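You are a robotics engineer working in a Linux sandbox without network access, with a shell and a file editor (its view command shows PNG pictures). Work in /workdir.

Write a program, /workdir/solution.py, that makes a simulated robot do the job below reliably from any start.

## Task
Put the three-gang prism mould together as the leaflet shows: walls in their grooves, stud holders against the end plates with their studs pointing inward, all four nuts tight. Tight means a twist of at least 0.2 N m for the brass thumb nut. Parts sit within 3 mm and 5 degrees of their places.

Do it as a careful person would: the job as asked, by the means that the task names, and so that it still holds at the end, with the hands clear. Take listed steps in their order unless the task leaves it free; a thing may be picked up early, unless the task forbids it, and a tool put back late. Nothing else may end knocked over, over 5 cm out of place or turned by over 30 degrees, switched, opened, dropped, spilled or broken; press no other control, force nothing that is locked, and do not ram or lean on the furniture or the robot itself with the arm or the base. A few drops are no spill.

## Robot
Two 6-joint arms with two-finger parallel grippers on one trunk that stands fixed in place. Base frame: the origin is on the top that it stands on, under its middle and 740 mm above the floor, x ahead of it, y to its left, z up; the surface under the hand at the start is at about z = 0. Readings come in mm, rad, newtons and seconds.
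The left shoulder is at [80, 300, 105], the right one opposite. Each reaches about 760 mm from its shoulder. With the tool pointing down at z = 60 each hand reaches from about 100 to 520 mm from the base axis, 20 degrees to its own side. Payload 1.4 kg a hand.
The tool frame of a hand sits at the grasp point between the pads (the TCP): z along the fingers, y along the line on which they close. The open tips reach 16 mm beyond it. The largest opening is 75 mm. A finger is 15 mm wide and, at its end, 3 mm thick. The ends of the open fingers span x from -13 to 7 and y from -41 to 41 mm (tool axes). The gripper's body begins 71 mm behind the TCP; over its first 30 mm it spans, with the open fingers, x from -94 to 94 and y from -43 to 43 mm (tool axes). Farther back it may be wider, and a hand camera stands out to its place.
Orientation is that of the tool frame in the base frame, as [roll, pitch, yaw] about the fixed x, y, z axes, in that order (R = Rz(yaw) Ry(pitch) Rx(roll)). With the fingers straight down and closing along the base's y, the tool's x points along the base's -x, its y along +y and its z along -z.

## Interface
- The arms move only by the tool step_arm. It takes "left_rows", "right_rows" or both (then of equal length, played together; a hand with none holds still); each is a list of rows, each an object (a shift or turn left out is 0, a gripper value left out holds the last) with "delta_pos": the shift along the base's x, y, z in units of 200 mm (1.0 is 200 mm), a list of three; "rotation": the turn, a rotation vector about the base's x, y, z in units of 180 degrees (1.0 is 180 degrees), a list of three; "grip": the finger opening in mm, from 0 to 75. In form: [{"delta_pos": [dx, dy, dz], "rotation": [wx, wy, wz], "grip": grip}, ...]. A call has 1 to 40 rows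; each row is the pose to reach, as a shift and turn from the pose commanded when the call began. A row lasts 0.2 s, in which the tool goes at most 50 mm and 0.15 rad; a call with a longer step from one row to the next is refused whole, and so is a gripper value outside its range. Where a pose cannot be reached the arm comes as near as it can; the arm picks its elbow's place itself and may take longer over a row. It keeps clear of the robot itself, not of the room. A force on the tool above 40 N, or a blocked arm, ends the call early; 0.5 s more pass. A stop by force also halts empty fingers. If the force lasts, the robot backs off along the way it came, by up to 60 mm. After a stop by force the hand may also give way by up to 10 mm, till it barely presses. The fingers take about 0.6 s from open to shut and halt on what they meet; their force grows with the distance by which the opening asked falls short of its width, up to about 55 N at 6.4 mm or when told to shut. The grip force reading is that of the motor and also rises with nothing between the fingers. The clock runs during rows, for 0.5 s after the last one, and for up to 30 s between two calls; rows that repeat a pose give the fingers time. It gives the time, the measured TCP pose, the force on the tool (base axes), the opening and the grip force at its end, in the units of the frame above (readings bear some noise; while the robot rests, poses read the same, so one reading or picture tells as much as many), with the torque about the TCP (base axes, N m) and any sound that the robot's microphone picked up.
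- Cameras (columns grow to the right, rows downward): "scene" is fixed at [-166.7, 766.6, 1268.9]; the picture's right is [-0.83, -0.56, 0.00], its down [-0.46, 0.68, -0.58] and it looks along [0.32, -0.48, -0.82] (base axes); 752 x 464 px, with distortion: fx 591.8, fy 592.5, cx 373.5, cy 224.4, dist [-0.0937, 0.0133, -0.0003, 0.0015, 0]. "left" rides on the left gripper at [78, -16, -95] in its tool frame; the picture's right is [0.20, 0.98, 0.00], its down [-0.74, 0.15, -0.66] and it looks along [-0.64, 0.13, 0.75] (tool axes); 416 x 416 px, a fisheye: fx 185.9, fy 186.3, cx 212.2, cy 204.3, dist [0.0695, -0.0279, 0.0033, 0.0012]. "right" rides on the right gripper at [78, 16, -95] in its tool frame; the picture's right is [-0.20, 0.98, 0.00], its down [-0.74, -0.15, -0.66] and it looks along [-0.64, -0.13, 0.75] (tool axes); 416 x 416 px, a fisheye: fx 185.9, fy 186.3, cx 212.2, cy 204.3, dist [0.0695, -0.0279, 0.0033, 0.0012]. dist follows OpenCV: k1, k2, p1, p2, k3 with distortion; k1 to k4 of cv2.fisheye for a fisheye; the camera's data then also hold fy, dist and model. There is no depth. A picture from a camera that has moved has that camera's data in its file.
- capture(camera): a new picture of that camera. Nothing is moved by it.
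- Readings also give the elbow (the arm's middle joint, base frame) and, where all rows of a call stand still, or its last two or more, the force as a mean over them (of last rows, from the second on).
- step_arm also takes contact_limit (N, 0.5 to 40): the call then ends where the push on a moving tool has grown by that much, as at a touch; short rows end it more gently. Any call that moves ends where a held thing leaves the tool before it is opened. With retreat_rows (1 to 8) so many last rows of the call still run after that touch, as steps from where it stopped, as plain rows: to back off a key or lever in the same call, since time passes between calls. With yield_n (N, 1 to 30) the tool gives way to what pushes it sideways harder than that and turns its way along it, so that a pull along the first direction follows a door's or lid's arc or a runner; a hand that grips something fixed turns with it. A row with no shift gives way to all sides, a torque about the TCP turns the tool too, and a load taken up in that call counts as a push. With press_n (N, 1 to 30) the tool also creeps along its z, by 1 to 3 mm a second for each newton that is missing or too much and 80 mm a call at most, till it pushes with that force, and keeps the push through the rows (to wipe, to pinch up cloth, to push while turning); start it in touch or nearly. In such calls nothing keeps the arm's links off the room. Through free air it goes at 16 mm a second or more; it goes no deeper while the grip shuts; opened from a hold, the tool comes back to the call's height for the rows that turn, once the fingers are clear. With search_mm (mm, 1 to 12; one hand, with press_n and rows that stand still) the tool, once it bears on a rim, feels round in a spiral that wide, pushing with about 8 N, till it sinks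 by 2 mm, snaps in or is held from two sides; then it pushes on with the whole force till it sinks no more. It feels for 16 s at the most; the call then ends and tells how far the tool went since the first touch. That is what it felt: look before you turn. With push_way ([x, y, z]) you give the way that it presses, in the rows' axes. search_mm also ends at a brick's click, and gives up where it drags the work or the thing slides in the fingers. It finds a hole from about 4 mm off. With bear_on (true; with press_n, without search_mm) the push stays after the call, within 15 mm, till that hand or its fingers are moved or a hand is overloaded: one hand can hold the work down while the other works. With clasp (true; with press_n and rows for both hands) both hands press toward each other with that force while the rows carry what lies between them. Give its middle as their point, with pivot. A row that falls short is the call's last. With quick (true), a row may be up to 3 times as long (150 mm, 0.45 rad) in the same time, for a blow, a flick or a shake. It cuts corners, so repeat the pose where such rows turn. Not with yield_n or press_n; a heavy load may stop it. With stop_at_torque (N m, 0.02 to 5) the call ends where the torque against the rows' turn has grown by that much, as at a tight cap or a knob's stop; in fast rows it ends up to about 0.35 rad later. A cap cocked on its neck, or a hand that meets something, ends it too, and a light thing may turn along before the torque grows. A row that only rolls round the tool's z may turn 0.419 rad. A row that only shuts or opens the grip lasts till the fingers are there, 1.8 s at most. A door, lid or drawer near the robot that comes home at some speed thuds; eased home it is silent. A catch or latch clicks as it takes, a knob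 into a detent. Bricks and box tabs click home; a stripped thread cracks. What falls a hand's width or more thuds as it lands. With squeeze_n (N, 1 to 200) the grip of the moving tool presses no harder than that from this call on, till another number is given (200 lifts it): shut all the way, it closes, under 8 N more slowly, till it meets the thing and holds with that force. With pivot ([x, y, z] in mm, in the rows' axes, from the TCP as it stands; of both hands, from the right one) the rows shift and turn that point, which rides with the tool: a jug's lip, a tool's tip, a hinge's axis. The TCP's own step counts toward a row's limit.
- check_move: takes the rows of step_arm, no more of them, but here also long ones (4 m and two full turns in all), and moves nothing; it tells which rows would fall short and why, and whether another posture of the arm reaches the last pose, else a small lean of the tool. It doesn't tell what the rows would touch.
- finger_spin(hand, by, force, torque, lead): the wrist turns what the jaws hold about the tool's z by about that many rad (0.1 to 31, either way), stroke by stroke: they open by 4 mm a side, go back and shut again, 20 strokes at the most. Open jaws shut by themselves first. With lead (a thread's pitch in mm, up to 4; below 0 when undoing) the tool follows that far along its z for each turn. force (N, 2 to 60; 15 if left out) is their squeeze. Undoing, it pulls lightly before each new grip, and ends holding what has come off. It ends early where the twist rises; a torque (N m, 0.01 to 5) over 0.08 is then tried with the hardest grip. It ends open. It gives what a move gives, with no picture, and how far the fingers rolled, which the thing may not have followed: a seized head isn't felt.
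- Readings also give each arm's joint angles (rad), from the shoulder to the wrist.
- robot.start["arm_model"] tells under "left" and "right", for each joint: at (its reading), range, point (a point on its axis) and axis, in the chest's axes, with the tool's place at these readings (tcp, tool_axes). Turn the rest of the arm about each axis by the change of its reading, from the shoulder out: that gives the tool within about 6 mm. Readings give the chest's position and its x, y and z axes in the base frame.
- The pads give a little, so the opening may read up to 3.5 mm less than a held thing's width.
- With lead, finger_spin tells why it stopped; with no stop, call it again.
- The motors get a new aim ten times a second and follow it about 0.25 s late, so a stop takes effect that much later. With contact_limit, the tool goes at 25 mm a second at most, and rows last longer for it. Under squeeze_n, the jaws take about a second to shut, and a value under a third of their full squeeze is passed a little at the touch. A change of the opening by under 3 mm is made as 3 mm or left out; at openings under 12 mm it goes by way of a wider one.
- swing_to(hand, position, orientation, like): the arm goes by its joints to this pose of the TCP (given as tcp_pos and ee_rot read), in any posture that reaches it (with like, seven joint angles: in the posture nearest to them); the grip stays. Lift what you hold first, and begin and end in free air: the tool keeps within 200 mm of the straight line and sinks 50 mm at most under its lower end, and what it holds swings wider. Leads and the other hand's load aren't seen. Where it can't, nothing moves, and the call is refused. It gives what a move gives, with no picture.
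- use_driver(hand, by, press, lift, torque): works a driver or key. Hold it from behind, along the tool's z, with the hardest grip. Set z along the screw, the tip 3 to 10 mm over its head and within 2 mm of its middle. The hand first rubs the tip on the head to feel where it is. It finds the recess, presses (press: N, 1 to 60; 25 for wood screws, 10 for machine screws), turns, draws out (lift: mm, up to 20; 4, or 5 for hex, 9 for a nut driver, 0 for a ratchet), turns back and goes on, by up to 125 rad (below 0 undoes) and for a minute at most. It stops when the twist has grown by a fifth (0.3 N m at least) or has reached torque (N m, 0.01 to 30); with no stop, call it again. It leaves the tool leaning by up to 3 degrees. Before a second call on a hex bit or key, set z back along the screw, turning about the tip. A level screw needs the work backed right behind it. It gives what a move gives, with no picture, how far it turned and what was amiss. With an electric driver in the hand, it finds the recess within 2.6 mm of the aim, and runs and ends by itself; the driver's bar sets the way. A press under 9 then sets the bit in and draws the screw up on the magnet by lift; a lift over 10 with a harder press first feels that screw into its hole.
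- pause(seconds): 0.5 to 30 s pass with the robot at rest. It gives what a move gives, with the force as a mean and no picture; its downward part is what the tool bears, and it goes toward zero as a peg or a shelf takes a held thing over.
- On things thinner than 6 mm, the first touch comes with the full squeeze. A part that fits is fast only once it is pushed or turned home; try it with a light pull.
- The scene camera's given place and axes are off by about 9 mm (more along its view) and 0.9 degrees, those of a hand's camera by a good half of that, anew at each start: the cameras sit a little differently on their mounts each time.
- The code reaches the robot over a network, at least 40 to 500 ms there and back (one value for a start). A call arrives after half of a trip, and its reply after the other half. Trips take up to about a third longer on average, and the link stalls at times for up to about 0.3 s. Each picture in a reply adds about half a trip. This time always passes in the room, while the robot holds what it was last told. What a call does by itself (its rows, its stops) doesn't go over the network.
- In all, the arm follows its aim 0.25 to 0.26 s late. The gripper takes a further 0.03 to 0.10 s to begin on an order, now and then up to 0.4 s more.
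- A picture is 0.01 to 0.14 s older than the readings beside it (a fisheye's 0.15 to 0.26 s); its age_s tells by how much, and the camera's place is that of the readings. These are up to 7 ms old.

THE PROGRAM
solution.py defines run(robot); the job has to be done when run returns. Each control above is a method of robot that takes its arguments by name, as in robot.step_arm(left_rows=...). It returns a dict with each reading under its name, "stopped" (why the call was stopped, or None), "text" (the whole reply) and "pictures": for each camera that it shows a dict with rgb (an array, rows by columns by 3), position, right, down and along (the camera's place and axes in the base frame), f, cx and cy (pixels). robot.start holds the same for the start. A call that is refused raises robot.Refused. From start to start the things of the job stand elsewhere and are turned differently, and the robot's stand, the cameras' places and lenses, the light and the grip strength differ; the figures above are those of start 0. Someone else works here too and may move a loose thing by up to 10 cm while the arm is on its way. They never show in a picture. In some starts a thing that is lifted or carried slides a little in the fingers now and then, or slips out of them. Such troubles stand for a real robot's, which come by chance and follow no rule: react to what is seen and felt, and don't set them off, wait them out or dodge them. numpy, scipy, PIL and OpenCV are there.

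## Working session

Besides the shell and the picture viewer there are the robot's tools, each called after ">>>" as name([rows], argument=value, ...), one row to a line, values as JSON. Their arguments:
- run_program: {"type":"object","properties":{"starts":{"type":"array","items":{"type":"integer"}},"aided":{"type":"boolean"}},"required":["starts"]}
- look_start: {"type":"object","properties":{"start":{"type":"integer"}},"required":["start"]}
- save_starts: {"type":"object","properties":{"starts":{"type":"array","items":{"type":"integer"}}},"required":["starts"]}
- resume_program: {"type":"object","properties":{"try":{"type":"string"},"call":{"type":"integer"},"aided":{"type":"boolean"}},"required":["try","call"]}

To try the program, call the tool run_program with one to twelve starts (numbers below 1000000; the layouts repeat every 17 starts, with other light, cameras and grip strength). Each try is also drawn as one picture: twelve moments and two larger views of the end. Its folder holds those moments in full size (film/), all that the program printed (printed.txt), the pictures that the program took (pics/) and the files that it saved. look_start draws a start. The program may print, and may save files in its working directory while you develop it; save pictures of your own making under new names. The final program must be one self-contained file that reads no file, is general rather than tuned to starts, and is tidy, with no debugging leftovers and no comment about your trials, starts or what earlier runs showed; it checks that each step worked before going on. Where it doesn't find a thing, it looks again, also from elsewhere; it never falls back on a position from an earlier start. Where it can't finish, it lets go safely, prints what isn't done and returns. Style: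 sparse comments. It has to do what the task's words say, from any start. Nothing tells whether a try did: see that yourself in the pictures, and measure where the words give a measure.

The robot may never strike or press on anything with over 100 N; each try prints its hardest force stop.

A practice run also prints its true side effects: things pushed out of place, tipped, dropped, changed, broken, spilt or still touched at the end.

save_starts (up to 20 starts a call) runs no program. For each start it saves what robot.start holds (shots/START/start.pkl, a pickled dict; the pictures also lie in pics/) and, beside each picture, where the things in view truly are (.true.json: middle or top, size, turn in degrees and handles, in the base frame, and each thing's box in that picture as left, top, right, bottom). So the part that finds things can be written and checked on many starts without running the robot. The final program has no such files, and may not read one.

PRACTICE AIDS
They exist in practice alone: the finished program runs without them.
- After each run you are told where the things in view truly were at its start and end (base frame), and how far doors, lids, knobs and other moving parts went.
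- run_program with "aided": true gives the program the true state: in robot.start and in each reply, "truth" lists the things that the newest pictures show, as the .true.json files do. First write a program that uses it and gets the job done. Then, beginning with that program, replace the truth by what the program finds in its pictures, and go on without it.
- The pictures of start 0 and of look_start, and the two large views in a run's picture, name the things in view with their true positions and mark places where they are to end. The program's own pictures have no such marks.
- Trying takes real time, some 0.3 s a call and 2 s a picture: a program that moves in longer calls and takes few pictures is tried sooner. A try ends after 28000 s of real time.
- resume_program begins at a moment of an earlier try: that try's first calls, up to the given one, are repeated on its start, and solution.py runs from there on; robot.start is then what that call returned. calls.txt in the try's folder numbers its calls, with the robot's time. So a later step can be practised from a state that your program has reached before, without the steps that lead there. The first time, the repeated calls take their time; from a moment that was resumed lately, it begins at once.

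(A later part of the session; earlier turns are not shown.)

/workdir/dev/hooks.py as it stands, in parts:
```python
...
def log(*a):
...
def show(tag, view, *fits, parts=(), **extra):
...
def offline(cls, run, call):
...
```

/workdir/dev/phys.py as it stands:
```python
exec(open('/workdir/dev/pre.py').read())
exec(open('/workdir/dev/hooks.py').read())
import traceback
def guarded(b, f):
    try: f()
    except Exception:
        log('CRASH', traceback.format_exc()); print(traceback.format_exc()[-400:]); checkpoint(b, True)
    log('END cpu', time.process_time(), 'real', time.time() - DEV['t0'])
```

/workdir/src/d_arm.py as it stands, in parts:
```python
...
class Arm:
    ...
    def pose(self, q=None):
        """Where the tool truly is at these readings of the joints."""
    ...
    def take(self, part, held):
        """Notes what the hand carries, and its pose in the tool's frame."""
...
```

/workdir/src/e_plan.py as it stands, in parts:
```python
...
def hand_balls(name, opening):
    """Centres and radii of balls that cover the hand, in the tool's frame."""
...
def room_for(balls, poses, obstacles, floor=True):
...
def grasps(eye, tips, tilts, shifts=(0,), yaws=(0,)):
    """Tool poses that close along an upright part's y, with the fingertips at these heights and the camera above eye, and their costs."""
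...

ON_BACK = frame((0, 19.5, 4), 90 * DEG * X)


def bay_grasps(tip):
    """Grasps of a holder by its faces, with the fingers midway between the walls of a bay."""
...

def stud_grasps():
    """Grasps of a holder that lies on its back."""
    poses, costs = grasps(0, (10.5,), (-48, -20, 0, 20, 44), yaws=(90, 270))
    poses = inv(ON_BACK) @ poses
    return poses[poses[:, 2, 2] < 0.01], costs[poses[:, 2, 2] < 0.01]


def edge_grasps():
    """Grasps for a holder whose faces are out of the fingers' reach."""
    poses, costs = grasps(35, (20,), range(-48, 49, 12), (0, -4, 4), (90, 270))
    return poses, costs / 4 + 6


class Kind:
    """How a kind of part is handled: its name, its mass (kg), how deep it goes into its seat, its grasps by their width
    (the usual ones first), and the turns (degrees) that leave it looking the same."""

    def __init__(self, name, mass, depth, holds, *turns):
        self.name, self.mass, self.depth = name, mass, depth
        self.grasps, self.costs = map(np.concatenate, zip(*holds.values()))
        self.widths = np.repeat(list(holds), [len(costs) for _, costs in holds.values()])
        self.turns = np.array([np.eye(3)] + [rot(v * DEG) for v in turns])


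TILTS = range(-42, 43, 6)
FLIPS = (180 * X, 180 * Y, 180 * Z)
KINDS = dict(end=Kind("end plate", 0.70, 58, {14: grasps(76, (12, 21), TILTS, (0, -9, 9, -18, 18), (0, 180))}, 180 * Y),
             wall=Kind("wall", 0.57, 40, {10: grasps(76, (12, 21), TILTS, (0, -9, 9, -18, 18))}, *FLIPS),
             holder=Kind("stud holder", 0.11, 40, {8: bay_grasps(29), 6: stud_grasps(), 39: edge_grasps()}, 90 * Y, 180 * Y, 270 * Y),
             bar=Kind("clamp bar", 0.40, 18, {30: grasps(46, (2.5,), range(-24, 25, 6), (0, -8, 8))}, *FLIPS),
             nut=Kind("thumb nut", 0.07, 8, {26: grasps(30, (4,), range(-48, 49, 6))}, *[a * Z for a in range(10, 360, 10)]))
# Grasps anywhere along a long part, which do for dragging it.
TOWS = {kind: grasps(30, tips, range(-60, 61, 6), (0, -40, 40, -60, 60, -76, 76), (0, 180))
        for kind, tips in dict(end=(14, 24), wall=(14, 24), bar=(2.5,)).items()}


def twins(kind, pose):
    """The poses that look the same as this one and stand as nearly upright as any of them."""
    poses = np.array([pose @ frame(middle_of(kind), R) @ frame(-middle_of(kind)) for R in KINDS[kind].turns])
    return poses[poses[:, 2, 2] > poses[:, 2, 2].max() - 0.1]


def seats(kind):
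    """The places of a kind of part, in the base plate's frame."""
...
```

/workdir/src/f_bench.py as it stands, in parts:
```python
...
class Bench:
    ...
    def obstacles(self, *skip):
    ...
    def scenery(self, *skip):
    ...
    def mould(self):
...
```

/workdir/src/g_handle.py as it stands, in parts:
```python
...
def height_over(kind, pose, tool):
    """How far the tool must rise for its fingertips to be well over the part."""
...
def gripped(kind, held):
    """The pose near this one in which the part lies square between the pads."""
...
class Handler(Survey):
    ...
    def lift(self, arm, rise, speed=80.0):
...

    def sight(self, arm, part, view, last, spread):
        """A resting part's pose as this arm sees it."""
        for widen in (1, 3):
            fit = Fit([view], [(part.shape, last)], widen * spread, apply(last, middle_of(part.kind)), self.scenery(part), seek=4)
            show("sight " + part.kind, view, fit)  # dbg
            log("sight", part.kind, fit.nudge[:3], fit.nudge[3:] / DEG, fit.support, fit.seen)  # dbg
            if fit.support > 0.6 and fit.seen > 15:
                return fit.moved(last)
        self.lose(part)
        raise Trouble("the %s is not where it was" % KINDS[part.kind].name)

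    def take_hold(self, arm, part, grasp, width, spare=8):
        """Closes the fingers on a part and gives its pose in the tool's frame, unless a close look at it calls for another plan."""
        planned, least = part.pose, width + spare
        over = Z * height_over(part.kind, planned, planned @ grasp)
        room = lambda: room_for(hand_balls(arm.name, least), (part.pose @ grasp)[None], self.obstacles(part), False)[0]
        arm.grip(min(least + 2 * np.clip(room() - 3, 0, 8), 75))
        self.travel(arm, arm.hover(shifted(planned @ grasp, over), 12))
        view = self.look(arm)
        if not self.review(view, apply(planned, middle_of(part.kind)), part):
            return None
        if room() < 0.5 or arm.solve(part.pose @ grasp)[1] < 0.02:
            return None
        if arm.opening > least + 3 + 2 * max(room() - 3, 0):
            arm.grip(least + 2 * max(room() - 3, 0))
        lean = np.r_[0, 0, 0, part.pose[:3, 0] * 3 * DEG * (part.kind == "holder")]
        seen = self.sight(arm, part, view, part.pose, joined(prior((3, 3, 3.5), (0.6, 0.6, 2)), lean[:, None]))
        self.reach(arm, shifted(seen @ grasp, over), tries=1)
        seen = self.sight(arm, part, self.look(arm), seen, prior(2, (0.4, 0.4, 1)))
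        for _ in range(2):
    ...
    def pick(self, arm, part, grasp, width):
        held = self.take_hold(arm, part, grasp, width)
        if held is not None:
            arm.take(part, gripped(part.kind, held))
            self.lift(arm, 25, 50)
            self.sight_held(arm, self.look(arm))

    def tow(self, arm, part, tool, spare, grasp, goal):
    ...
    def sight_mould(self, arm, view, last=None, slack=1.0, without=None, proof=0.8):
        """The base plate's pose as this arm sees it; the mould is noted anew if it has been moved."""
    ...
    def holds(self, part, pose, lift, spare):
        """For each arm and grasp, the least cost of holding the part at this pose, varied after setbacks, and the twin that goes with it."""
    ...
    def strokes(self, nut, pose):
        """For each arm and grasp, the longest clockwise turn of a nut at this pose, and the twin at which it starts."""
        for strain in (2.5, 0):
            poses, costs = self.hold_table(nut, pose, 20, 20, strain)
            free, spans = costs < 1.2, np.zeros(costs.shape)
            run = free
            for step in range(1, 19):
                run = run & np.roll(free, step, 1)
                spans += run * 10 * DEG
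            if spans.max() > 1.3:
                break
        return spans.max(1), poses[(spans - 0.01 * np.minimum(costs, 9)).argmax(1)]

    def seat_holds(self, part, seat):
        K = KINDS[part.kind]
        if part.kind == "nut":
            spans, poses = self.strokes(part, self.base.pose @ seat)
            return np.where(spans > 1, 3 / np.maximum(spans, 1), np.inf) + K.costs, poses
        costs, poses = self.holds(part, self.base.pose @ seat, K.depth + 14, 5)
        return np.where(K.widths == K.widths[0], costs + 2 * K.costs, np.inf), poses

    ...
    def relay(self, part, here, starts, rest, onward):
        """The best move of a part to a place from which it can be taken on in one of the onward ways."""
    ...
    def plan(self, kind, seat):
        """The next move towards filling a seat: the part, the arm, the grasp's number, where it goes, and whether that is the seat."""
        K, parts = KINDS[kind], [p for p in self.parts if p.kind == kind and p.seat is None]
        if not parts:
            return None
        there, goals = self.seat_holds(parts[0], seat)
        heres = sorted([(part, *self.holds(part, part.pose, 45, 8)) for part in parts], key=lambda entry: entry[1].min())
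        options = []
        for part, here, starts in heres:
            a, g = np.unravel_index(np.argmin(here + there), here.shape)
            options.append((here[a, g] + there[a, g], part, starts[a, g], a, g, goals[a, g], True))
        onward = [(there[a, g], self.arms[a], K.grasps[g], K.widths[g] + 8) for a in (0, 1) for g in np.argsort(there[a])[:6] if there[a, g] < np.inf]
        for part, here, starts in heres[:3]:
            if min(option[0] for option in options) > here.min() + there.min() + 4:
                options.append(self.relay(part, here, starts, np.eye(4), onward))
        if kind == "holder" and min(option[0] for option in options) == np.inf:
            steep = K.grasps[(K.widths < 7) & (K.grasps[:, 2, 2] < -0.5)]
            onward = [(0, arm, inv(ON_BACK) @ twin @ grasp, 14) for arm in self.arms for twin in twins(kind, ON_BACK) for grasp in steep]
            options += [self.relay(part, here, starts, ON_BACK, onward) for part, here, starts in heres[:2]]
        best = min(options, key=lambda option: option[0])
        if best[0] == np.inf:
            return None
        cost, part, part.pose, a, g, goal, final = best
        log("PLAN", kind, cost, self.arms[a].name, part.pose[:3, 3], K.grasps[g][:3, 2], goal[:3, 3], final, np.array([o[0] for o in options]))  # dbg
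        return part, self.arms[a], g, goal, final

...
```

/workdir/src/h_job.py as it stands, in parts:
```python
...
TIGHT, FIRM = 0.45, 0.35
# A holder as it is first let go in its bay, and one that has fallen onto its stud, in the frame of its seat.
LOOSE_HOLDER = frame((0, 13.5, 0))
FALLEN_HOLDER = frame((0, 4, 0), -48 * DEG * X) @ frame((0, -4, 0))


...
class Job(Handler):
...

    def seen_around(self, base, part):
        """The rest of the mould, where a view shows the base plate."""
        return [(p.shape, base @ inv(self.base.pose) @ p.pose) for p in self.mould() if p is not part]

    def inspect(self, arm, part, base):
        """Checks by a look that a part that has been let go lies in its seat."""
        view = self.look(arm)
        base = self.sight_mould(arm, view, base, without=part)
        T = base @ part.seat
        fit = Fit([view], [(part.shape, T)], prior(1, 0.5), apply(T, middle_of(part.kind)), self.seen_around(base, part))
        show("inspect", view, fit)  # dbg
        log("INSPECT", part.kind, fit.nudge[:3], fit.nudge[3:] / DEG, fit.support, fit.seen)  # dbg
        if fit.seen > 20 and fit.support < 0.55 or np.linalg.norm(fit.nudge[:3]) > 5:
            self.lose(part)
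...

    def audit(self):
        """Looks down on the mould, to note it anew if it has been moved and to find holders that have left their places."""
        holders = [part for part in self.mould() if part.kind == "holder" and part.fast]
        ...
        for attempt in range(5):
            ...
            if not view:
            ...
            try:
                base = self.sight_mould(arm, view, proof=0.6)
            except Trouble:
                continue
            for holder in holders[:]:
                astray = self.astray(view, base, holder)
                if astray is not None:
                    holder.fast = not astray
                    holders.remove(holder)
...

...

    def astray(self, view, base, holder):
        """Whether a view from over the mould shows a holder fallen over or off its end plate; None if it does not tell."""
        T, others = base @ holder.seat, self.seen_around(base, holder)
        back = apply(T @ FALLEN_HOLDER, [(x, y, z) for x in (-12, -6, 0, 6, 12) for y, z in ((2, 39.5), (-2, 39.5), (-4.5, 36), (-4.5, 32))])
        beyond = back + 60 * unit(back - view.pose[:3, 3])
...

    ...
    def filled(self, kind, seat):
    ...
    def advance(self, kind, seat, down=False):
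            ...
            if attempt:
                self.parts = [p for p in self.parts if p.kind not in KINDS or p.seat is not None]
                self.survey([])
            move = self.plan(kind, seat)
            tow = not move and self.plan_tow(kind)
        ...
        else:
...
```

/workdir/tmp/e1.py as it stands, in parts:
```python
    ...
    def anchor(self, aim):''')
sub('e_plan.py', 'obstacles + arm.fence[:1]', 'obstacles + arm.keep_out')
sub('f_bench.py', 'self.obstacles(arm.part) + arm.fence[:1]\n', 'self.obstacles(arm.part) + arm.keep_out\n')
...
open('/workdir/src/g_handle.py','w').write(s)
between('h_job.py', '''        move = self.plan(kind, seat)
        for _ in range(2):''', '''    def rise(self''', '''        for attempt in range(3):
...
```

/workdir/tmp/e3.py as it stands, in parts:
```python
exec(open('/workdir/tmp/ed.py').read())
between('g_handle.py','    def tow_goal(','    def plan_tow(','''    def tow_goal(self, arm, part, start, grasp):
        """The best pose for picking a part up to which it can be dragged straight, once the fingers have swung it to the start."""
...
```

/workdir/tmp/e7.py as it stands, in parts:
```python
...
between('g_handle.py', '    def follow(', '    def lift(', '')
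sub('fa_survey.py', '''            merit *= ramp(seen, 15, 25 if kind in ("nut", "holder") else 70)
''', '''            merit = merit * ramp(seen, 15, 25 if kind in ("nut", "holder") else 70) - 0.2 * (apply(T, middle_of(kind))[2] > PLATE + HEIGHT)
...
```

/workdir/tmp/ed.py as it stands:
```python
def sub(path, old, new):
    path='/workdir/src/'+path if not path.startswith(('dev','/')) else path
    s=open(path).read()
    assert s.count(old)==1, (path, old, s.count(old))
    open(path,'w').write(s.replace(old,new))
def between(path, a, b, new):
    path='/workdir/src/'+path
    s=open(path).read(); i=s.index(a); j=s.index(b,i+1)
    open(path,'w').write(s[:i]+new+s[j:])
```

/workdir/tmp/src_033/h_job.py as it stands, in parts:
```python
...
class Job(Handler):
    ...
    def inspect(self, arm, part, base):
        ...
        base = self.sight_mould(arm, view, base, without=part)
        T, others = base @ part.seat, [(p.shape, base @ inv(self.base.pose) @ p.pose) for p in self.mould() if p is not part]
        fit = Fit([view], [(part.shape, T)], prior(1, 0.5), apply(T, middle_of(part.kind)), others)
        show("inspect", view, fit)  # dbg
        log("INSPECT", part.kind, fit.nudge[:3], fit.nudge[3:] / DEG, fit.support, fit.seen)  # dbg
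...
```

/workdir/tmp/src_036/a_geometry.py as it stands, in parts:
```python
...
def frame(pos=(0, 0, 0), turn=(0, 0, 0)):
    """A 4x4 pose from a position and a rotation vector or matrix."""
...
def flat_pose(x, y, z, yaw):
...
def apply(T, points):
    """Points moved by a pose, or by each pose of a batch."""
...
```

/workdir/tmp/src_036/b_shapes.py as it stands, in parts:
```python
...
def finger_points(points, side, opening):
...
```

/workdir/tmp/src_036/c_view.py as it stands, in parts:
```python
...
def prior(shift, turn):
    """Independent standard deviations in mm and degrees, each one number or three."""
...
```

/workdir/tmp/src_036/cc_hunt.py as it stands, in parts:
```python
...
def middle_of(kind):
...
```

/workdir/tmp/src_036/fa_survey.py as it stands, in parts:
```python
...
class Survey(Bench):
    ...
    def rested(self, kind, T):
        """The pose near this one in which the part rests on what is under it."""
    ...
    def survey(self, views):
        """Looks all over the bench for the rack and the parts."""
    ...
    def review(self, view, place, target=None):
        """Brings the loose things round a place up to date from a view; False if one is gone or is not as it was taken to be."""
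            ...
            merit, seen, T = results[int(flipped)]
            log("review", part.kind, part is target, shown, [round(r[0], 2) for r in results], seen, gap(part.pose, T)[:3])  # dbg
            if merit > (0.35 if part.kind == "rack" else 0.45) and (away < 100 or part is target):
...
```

```bash
cd /workdir; cat > tmp/e4.py <<'EOF'
exec(open('/workdir/tmp/ed.py').read())
sub('g_handle.py','''    def sight(self, arm, part, view, last, spread):
        """A resting part's pose as this arm sees it."""
''','''    def sunk(self, part):
        """Whether a loose part lies between the walls of the mould, which hide it from a hand that is over it."""
        middle = apply(inv(self.base.pose) @ part.pose, middle_of(part.kind))
        loose = part.kind in ("holder", "nut") and part.seat is None and all(part is not arm.part for arm in self.arms)
        return loose and bool((np.abs(middle) < (STUD_X, GROOVES[-1], PLATE + HEIGHT)).all())

    def sight(self, arm, part, view, last, spread):
        """A resting part's pose as this arm sees it."""
        if self.sunk(part):
            on_plate = inv(self.base.pose) @ part.pose
            return self.sight_mould(arm, view, last @ inv(on_plate)) @ on_plate
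''')
sub('g_handle.py','''        planned, least = part.pose, width + spare
        over = Z * height_over(part.kind, planned, planned @ grasp)
''','''        planned, least, sunk = part.pose, width + spare, self.sunk(part)
        over = Z * (height_over(part.kind, planned, planned @ grasp) + 20 * sunk)
''')
sub('g_handle.py','''        if not self.review(view, apply(planned, middle_of(part.kind)), part):
            return None
''','''        if not sunk and not self.review(view, apply(planned, middle_of(part.kind)), part):
            return None
''')
sub('g_handle.py','''        if held is not None:
            arm.take(part, gripped(part.kind, held))
            self.lift(arm, 25, 50)
''','''        if held is not None:
            rise = 48 if self.sunk(part) else 25
            arm.take(part, gripped(part.kind, held))
            self.lift(arm, rise, 50)
''')
sub('g_handle.py','''        there, goals = self.seat_holds(parts[0], seat)
        heres = sorted([(part, *self.holds(part, part.pose, 45, 8)) for part in parts], key=lambda entry: entry[1].min())
''','''        there, goals = self.seat_holds(max(parts, key=self.sunk), seat)
        heres = [(part, *self.holds(part, part.pose, 45, 8)) for part in parts]
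        heres = sorted([(part, here - 20 * self.sunk(part), starts) for part, here, starts in heres], key=lambda entry: entry[1].min())
''')
sub('h_job.py','''            try:
                base = self.sight_mould(arm, view, proof=0.6)
            except Trouble:
                continue
            for holder in holders[:]:
                astray = self.astray(view, base, holder)
''','''            try:
                seen = self.sight_mould(arm, view, proof=0.6)
            except Trouble:
                continue
            view.pose = self.base.pose @ inv(seen) @ view.pose
            for part in [part for part in self.parts if self.sunk(part)]:
                self.review(view, apply(part.pose, middle_of(part.kind)), part)
            for holder in holders[:]:
                astray = self.astray(view, holder)
''')
sub('h_job.py','''        """Looks down on the mould, to note it anew if it has been moved and to find holders that have left their places."""''',
'''        """Looks down on the mould: whether it has been moved, how things lie that fell into it, and which holders have left their places."""''')
sub('h_job.py','def astray(self, view, base, holder):','def astray(self, view, holder):')
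sub('h_job.py','T, others = base @ holder.seat, self.seen_around(base, holder)','T, others = self.base.pose @ holder.seat, self.scenery(holder)')
sub('h_job.py','''    def seen_around(self, base, part):
        """The rest of the mould, where a view shows the base plate."""
        return [(p.shape, base @ inv(self.base.pose) @ p.pose) for p in self.mould() if p is not part]

''','')
sub('h_job.py','''        T = base @ part.seat
        fit = Fit([view], [(part.shape, T)], prior(1, 0.5), apply(T, middle_of(part.kind)), self.seen_around(base, part))
''','''        T, others = base @ part.seat, [(p.shape, base @ inv(self.base.pose) @ p.pose) for p in self.mould() if p is not part]
        fit = Fit([view], [(part.shape, T)], prior(1, 0.5), apply(T, middle_of(part.kind)), others)
''')
sub('h_job.py','''                self.parts = [p for p in self.parts if p.kind not in KINDS or p.seat is not None]
                self.survey([])
''','''                self.parts, self.ghosts = [p for p in self.parts if p.kind not in KINDS or p.seat is not None], []
                self.survey([])
            if any(self.sunk(p) for p in self.parts if p.kind == kind):
                self.audit()
''')
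# more grasps
between('e_plan.py', 'def stud_grasps():', 'def twins(', '''def stud_grasps():
    """Grasps of a holder that lies on its back."""
    poses, costs = grasps(0, (10.5, 16), (-48, -26, -20, 0, 20, 26, 44), yaws=(90, 270))
    poses = inv(ON_BACK) @ poses
    return poses[poses[:, 2, 2] < 0.01], costs[poses[:, 2, 2] < 0.01]


class Kind:
    """How a kind of part is handled: its name, its mass (kg), how deep it goes into its seat, the turns (degrees) that leave it
    looking the same, and sets of grasps with their widths: first those that seat it, then those that only fetch it."""

    def __init__(self, name, mass, depth, turns, *holds):
        self.name, self.mass, self.depth = name, mass, depth
        self.turns = np.array([np.eye(3)] + [rot(v * DEG) for v in turns])
        columns = [(poses, costs, np.full(len(costs), width), np.full(len(costs), i == 0)) for i, (width, poses, costs) in enumerate(holds)]
        self.grasps, self.costs, self.widths, self.seating = map(np.concatenate, zip(*columns))
        self.costs = np.where(self.seating, self.costs, 6 + self.costs / 2)


TILTS = range(-42, 43, 6)
FLIPS = (180 * X, 180 * Y, 180 * Z)
KINDS = dict(end=Kind("end plate", 0.70, 58, [180 * Y], (14, *grasps(76, (12, 21), TILTS, (0, -9, 9, -18, 18), (0, 180)))),
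             wall=Kind("wall", 0.57, 40, FLIPS, (10, *grasps(76, (12, 21), TILTS, (0, -9, 9, -18, 18)))),
             holder=Kind("stud holder", 0.11, 40, (90 * Y, 180 * Y, 270 * Y), (8, *bay_grasps(29)), (6, *stud_grasps()),
                         (39, *grasps(35, (20,), range(-48, 49, 12), (0, -4, 4), (90, 270)))),
             bar=Kind("clamp bar", 0.40, 18, FLIPS, (30, *grasps(46, (2.5,), range(-24, 25, 6), (0, -8, 8)))),
             nut=Kind("thumb nut", 0.07, 8, [a * Z for a in range(10, 360, 10)], (26, *grasps(30, (4,), range(-48, 49, 6))),
                      (26, *grasps(30, (10.5,), range(-36, -5, 6), (0, 3, 6)))))
# Grasps anywhere along a long part, which do for dragging it.
TOWS = {kind: grasps(30, tips, range(-60, 61, 6), (0, -40, 40, -60, 60, -76, 76), (0, 180))
        for kind, tips in dict(end=(14, 24), wall=(14, 24), bar=(2.5,)).items()}


''')
sub('g_handle.py','np.where(K.widths == K.widths[0], costs','np.where(K.seating, costs')
sub('g_handle.py','free, spans = costs < 1.2, np.zeros(costs.shape)','free, spans = (costs < 1.2) & KINDS["nut"].seating, np.zeros(costs.shape)')
sub('fa_survey.py','''            log("review", part.kind''','''            show("review " + part.kind, view, parts=[(part.shape, T)]) if part is target and merit < 0.6 else 0  # dbg
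            log("review", part.kind''')
EOF
python3 tmp/e4.py; cat > tmp/w4.py <<'EOF'
exec(open('/workdir/dev/phys.py').read())
b = offline(Job, '036_start54', 689)
B=b.base.pose
h=[p for p in b.parts if p.kind=='holder' and p.seat is None][0]
s=[s for s in seats('holder') if not b.filled('holder',s)][0]
g=KINDS['nut'].grasps[-1]; print(apply(g,finger_points(FINGER_OUTLINE,1,0)).round(1))
log0=log
def test(p,seat,name,poses):
    globals()['log']=lambda *a:0
    t=time.process_time(); out=[]
    for T in poses:
        p.pose=b.rested(p.kind,T); m=b.plan(p.kind,seat); out.append('-' if not m else 'D' if m[-1] else 'r')
    print(name,''.join(out),'%.1f'%((time.process_time()-t)/len(poses)))
mid=lambda kind,x,y,z,yaw,R: flat_pose(x,y,z,yaw*DEG)@frame(turn=R)@frame(-middle_of(kind))
b.plan('holder',s@LOOSE_HOLDER)
test(h,s@LOOSE_HOLDER,'stud side bay',[B@mid('holder',x,y+dy*np.cos(yaw*DEG),26,yaw,-48*DEG*X) for x in (-40,30) for y in (0,50) for yaw in (0,180) for dy in (-2,3)])
test(h,s@LOOSE_HOLDER,'back bay',[B@mid('holder',x,y,14,0,90*DEG*X) for x in (-40,30) for y in (-50,0,50)])
test(h,s@LOOSE_HOLDER,'upright bay',[B@mid('holder',x,50+dy,29.5,yaw,0*X) for x in (-40,30) for dy,yaw in ((-15,0),(-8,0),(0,0),(0,30),(0,60),(5,200))])
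test(h,s@LOOSE_HOLDER,'lean bay',[B@mid('holder',x,50+dy,29,0,a*DEG*X) for x in (-40,30) for dy,a in ((-8,25),(-5,40),(-2,60),(3,-25))])
b.parts.remove(h)
for i,st in enumerate(seats('bar')):
    p=[p for p in b.parts if p.kind=='bar' and p.seat is None][0]; p.seat=st; p.pose=B@st
ns=[p for p in b.parts if p.kind=='nut']
for p in ns[1:]: b.parts.remove(p)
n=ns[0]
test(n,seats('nut')[0],'nut bay',[B@mid('nut',x,y+dy,18,0,0*X) for x in (-40,30) for y in (0,50) for dy in (-6,-3,0,3,6)])
test(n,seats('nut')[0],'nut side',[mid('nut',300,y,13,yaw,90*DEG*X) for y in (250,-500) for yaw in (0,45,90,135,180,270)])
test(n,seats('nut')[0],'nut over',[mid('nut',300,y,8,0,180*DEG*X) for y in (250,-500)])
EOF
python3 tmp/w4.py
```

```text
[[48.5  1.7 62.8]
 [22.5  0.  25.3]
 [12.2  0.  11.7]
 [ 2.3  0.  10.7]
 [ 0.9  2.1 10.5]
 [-2.   7.1 38.1]
 [-6.5 23.1 77.3]]
PLAN holder -9.17 right [ 375.62 -130.85   12.97] [ 0.    0.59 -0.81] [ 260. -420.    0.] False [  inf -9.17]
stud side bay r---rr--rr--rr-- 1.0
back bay rrrrrr 1.6
upright bay rrDDrrrrDDrr 1.6
lean bay -rrr-rrr 2.2
nut bay rDDDrrDDDrrDDDrrDDDr 2.9
nut side ------------ 1.0
nut over -- 0.9
```

```bash
cd /workdir; cat > tmp/w5.py <<'EOF'
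exec(open('/workdir/dev/phys.py').read())
b = offline(Job, '036_start54', 689)
B=b.base.pose
h=[p for p in b.parts if p.kind=='holder' and p.seat is None][0]
print(apply(inv(B)@h.pose,middle_of('holder')))
mid=lambda kind,x,y,z,yaw,R: flat_pose(x,y,z,yaw*DEG)@frame(turn=R)@frame(-middle_of(kind))
combos=list(product((8,14,20,26),range(-72,73,12),(-4,0,4),(90,270)))
G=np.array([grasps(-999,(t,),(a,),(s,),(y,))[0][0] for t,a,s,y in combos])
for dy,a in ((-3,-48),(-1,-48),(1,-48),(2.8,-48),(-8,25),(-5,40),(-2,60),(3,-25),(-15.5,0)):
    T=b.rested('holder',B@mid('holder',0,dy,26,0,a*DEG*X))
    room=room_for(hand_balls('right',47),T@G,b.obstacles(h))
    up=room_for(hand_balls('right',30),G,[])
    o=np.argsort(-np.where(up>1.2,room,-9))[:7]
    print(dy,a,[(combos[i],round(room[i],1)) for i in o])
EOF
python3 tmp/w5.py
```

```text
[-50.05  52.3   26.02]
-3 -48 [((26, 36, 4, 270), 6.2), ((20, 24, 4, 270), 5.5), ((26, 48, 0, 270), 4.6), ((26, 24, 4, 270), 4.1), ((20, 36, -4, 270), 3.6), ((26, 36, 0, 270), 3.5), ((26, 48, -4, 270), 3.3)]
-1 -48 [((26, 48, 4, 270), 4.7), ((20, 36, 0, 270), 4.6), ((26, 36, 4, 270), 4.2), ((26, 48, 0, 270), 4.0), ((20, 36, 4, 270), 3.8), ((20, 24, 4, 270), 3.6), ((14, 24, 4, 270), 3.5)]
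1 -48 [((20, 36, 4, 270), 5.3), ((26, 48, 4, 270), 4.6), ((14, 24, 4, 270), 4.3), ((20, 48, 0, 270), 3.6), ((14, 36, 0, 270), 2.8), ((20, 36, 0, 270), 2.7), ((8, 24, 0, 270), 2.5)]
2.8 -48 [((20, 36, 4, 270), 4.9), ((14, 36, 4, 270), 3.9), ((20, 48, 0, 270), 3.6), ((20, 48, 4, 270), 3.3), ((14, 36, 0, 270), 3.0), ((26, 48, 4, 270), 2.8), ((8, 24, 4, 270), 2.8)]
-8 25 [((20, 24, 4, 90), 5.3), ((14, 24, 4, 90), 4.1), ((8, 12, 4, 90), 3.9), ((14, 12, 4, 90), 3.4), ((26, 24, 4, 90), 3.4), ((20, 12, 4, 90), 3.3), ((26, 12, 4, 90), 2.6)]
-5 40 [((20, 36, 4, 90), 5.3), ((14, 36, 4, 90), 3.4), ((14, 24, 4, 90), 3.3), ((20, 24, 4, 90), 3.2), ((20, 36, 0, 90), 2.6), ((20, 48, 4, 90), 2.5), ((8, 24, 4, 90), 2.4)]
-2 60 [((8, 36, 4, 90), 2.6), ((20, 48, 4, 90), 2.2), ((8, 36, 0, 90), 1.0), ((14, 36, 4, 90), 0.8), ((20, 48, 0, 90), -0.0), ((8, 24, 4, 90), -0.5), ((26, 48, 4, 90), -1.6)]
3 -25 [((26, 24, 4, 270), 8.0), ((26, 12, 4, 270), 7.6), ((20, 12, 4, 270), 6.8), ((14, 0, 4, 270), 5.5), ((26, -48, -4, 90), 5.1), ((26, 24, 0, 270), 4.8), ((20, 0, 4, 270), 4.7)]
-15.5 0 [((20, 0, 4, 90), 2.1), ((26, 0, 4, 90), 2.1), ((14, 0, 4, 90), 2.1), ((8, 0, 4, 90), 1.5), ((26, 12, 4, 90), 1.1), ((20, 12, 4, 90), 1.1), ((20, -48, -4, 270), 1.1)]
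```

```bash
cd /workdir; python3 - <<'EOF'
exec(open('/workdir/tmp/ed.py').read())
sub('e_plan.py','grasps(35, (20,), range(-48, 49, 12), (0, -4, 4), (90, 270))','grasps(0, (20, 26), range(-36, 49, 12), (0, 4), (90, 270))')
EOF
python3 tmp/w4.py | tail -8;  bash dev/res.sh 036_start54 689 "(b.fill('holder'), b.check_holders())"
```

```text
PLAN holder -9.17 right [ 375.62 -130.85   12.97] [ 0.    0.59 -0.81] [ 260. -420.    0.] False [  inf -9.17]
stud side bay rr--rr--rr--rr-- 1.2
back bay rrrrrr 1.6
upright bay -rDDrr-rDDrr 1.3
lean bay rrrrrrrr 2.4
nut bay rDDDrrDDDrrDDDrrDDDr 2.8
nut side ------------ 1.0
nut over -- 0.9
```

```bash
cd /workdir; sed -i 's/(-4,0,4),(90,270)/(-8,-4,0,4,8),(90,270)/; s/(8,14,20,26),range(-72,73,12)/(2,8,14,20,26,30),range(-90,91,6)/; s/o=np.argsort(-np.where(up>1.2,room,-9))\[:7\]/o=np.argsort(-np.where((np.array(combos)[:,3]==(90 if a<0 else 270)),room,-9))[:6]/; s/(combos\[i\],round(room\[i\],1))/(combos[i],round(room[i],1),round(up[i]))/' tmp/w5.py; python3 tmp/w5.py
```

```text
[-50.05  52.3   26.02]
-3 -48 [((26, -78, -8, 90), 8.4, -50), ((20, -66, -8, 90), 7.6, -28), ((30, -84, -8, 90), 7.3, -59), ((30, -90, -8, 90), 7.1, -72), ((20, -60, -8, 90), 6.7, -14), ((26, -72, -8, 90), 6.6, -36)]
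-1 -48 [((26, -84, -8, 90), 7.4, -63), ((20, -72, -8, 90), 7.1, -42), ((26, -78, -8, 90), 6.8, -50), ((20, -66, -8, 90), 6.6, -28), ((26, -90, -4, 90), 6.4, -76), ((30, -90, -8, 90), 6.4, -72)]
1 -48 [((26, -90, -8, 90), 6.3, -76), ((26, -84, -8, 90), 6.3, -63), ((20, -72, -8, 90), 6.0, -42), ((20, -78, -8, 90), 5.8, -56), ((26, -78, -8, 90), 5.4, -50), ((20, -84, -4, 90), 5.3, -69)]
2.8 -48 [((20, -78, -8, 90), 5.9, -56), ((26, -90, -8, 90), 5.5, -76), ((20, -84, -8, 90), 5.0, -69), ((20, -84, -4, 90), 4.9, -69), ((26, -84, -8, 90), 4.5, -63), ((8, -66, -8, 90), 4.4, -40)]
-8 25 [((20, -60, -8, 270), 7.4, -14), ((26, -78, -8, 270), 6.0, -50), ((20, -66, -8, 270), 5.9, -28), ((20, -54, -8, 270), 5.8, 1), ((26, -72, -8, 270), 5.8, -36), ((26, -66, -8, 270), 5.7, -22)]
-5 40 [((20, -72, -8, 270), 6.0, -42), ((20, -78, -8, 270), 5.7, -56), ((26, -90, -8, 270), 5.4, -76), ((26, -84, -8, 270), 5.1, -63), ((14, -72, -8, 270), 4.7, -48), ((26, -78, -8, 270), 4.3, -50)]
-2 60 [((20, -90, -8, 270), 5.2, -82), ((20, -84, -8, 270), 3.4, -69), ((20, -90, -4, 270), 3.2, -82), ((14, -84, -8, 270), 3.0, -75), ((14, -90, -4, 270), 2.2, -88), ((8, -72, -8, 270), 1.9, -54)]
3 -25 [((26, -60, -8, 90), 9.5, -8), ((26, -54, -8, 90), 9.3, 7), ((30, -72, -8, 90), 9.1, -32), ((30, -60, -8, 90), 9.1, -4), ((30, -66, -8, 90), 9.0, -18), ((30, -54, -8, 90), 8.9, 11)]
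-15.5 0 [((30, -60, -8, 270), 5.2, -4), ((30, -36, -8, 270), 5.2, 30), ((30, -54, -8, 270), 5.1, 11), ((26, -54, -8, 270), 5.1, 7), ((26, -42, -8, 270), 5.1, 26), ((30, -42, -8, 270), 5.1, 30)]
```

```bash
cd /workdir; python3 - <<'EOF'
exec(open('/workdir/tmp/ed.py').read())
sub('e_plan.py','''(39, *grasps(0, (20, 26), range(-36, 49, 12), (0, 4), (90, 270)))),''','''(39, *grasps(0, (20, 26), range(-36, 49, 12), (0, 4), (90, 270))), (39, *grasps(0, (20, 26), (-54, -66, -78), (-8,), (90, 270)))),''')
sub('e_plan.py','''ON_BACK = frame((0, 19.5, 4), 90 * DEG * X)
''','''# How the parts that may tumble can lie other than upright.
ON_BACK = frame((0, 19.5, 4), 90 * DEG * X)
ON_STUD = frame((0, 4, 0), -48 * DEG * X) @ frame((0, -4, 0))
LYING = dict(holder=(ON_BACK, ON_STUD))
''')
sub('h_job.py','''# A holder as it is first let go in its bay, and one that has fallen onto its stud, in the frame of its seat.
LOOSE_HOLDER = frame((0, 13.5, 0))
FALLEN_HOLDER = frame((0, 4, 0), -48 * DEG * X) @ frame((0, -4, 0))
''','''# A holder as it is first let go in its bay, in the frame of its seat.
LOOSE_HOLDER = frame((0, 13.5, 0))
''')
sub('h_job.py','T @ FALLEN_HOLDER','T @ ON_STUD')
between('g_handle.py','''        if kind == "holder" and min(option[0]''','''        best = min(options''','''        for rest in LYING.get(kind, ()) if min(option[0] for option in options) == np.inf else ():
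            righting = np.flatnonzero(self.rests_with(kind, np.eye(4)) & self.rests_with(kind, rest))
            onward = [(K.costs[g] / 4, arm, K.grasps[g], K.widths[g] + 8) for arm in self.arms for g in righting[np.argsort(K.costs[righting])[:10]]]
            options += [self.relay(part, here, starts, rest, onward) for part, here, starts in heres[:2] if abs(part.pose[2] - rest[2]).max() > 0.3]
''')
EOF
grep -n "def relay" -A12 src/g_handle.py
```

```text
343:    def relay(self, part, here, starts, rest, onward):
344-        """The best move of a part to a place from which it can be taken on in one of the onward ways."""
345-        K = KINDS[part.kind]
346-        here = np.where(room_for(hand_balls("left", 30), rest @ K.grasps, []) > 1.2, here, np.inf)
347-        ways = [(a, g) for a in (0, 1) for g in np.argsort(here[a])[:6] if np.isfinite(here[a, g])]
348-        if not ways or not onward:
349-            return (np.inf,)
350-        cost, spot, first = self.best_spot(part, rest, [(here[a, g], self.arms[a], K.grasps[g], K.widths[g] + 8) for a, g in ways], onward)
351-        return cost + 4, part, starts[ways[first]], *ways[first], spot, False
352-
353-    def plan(self, kind, seat):
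354-        """The next move towards filling a seat: the part, the arm, the grasp's number, where it goes, and whether that is the seat."""
355-        K, parts = KINDS[kind], [p for p in self.parts if p.kind == kind and p.seat is None]
```

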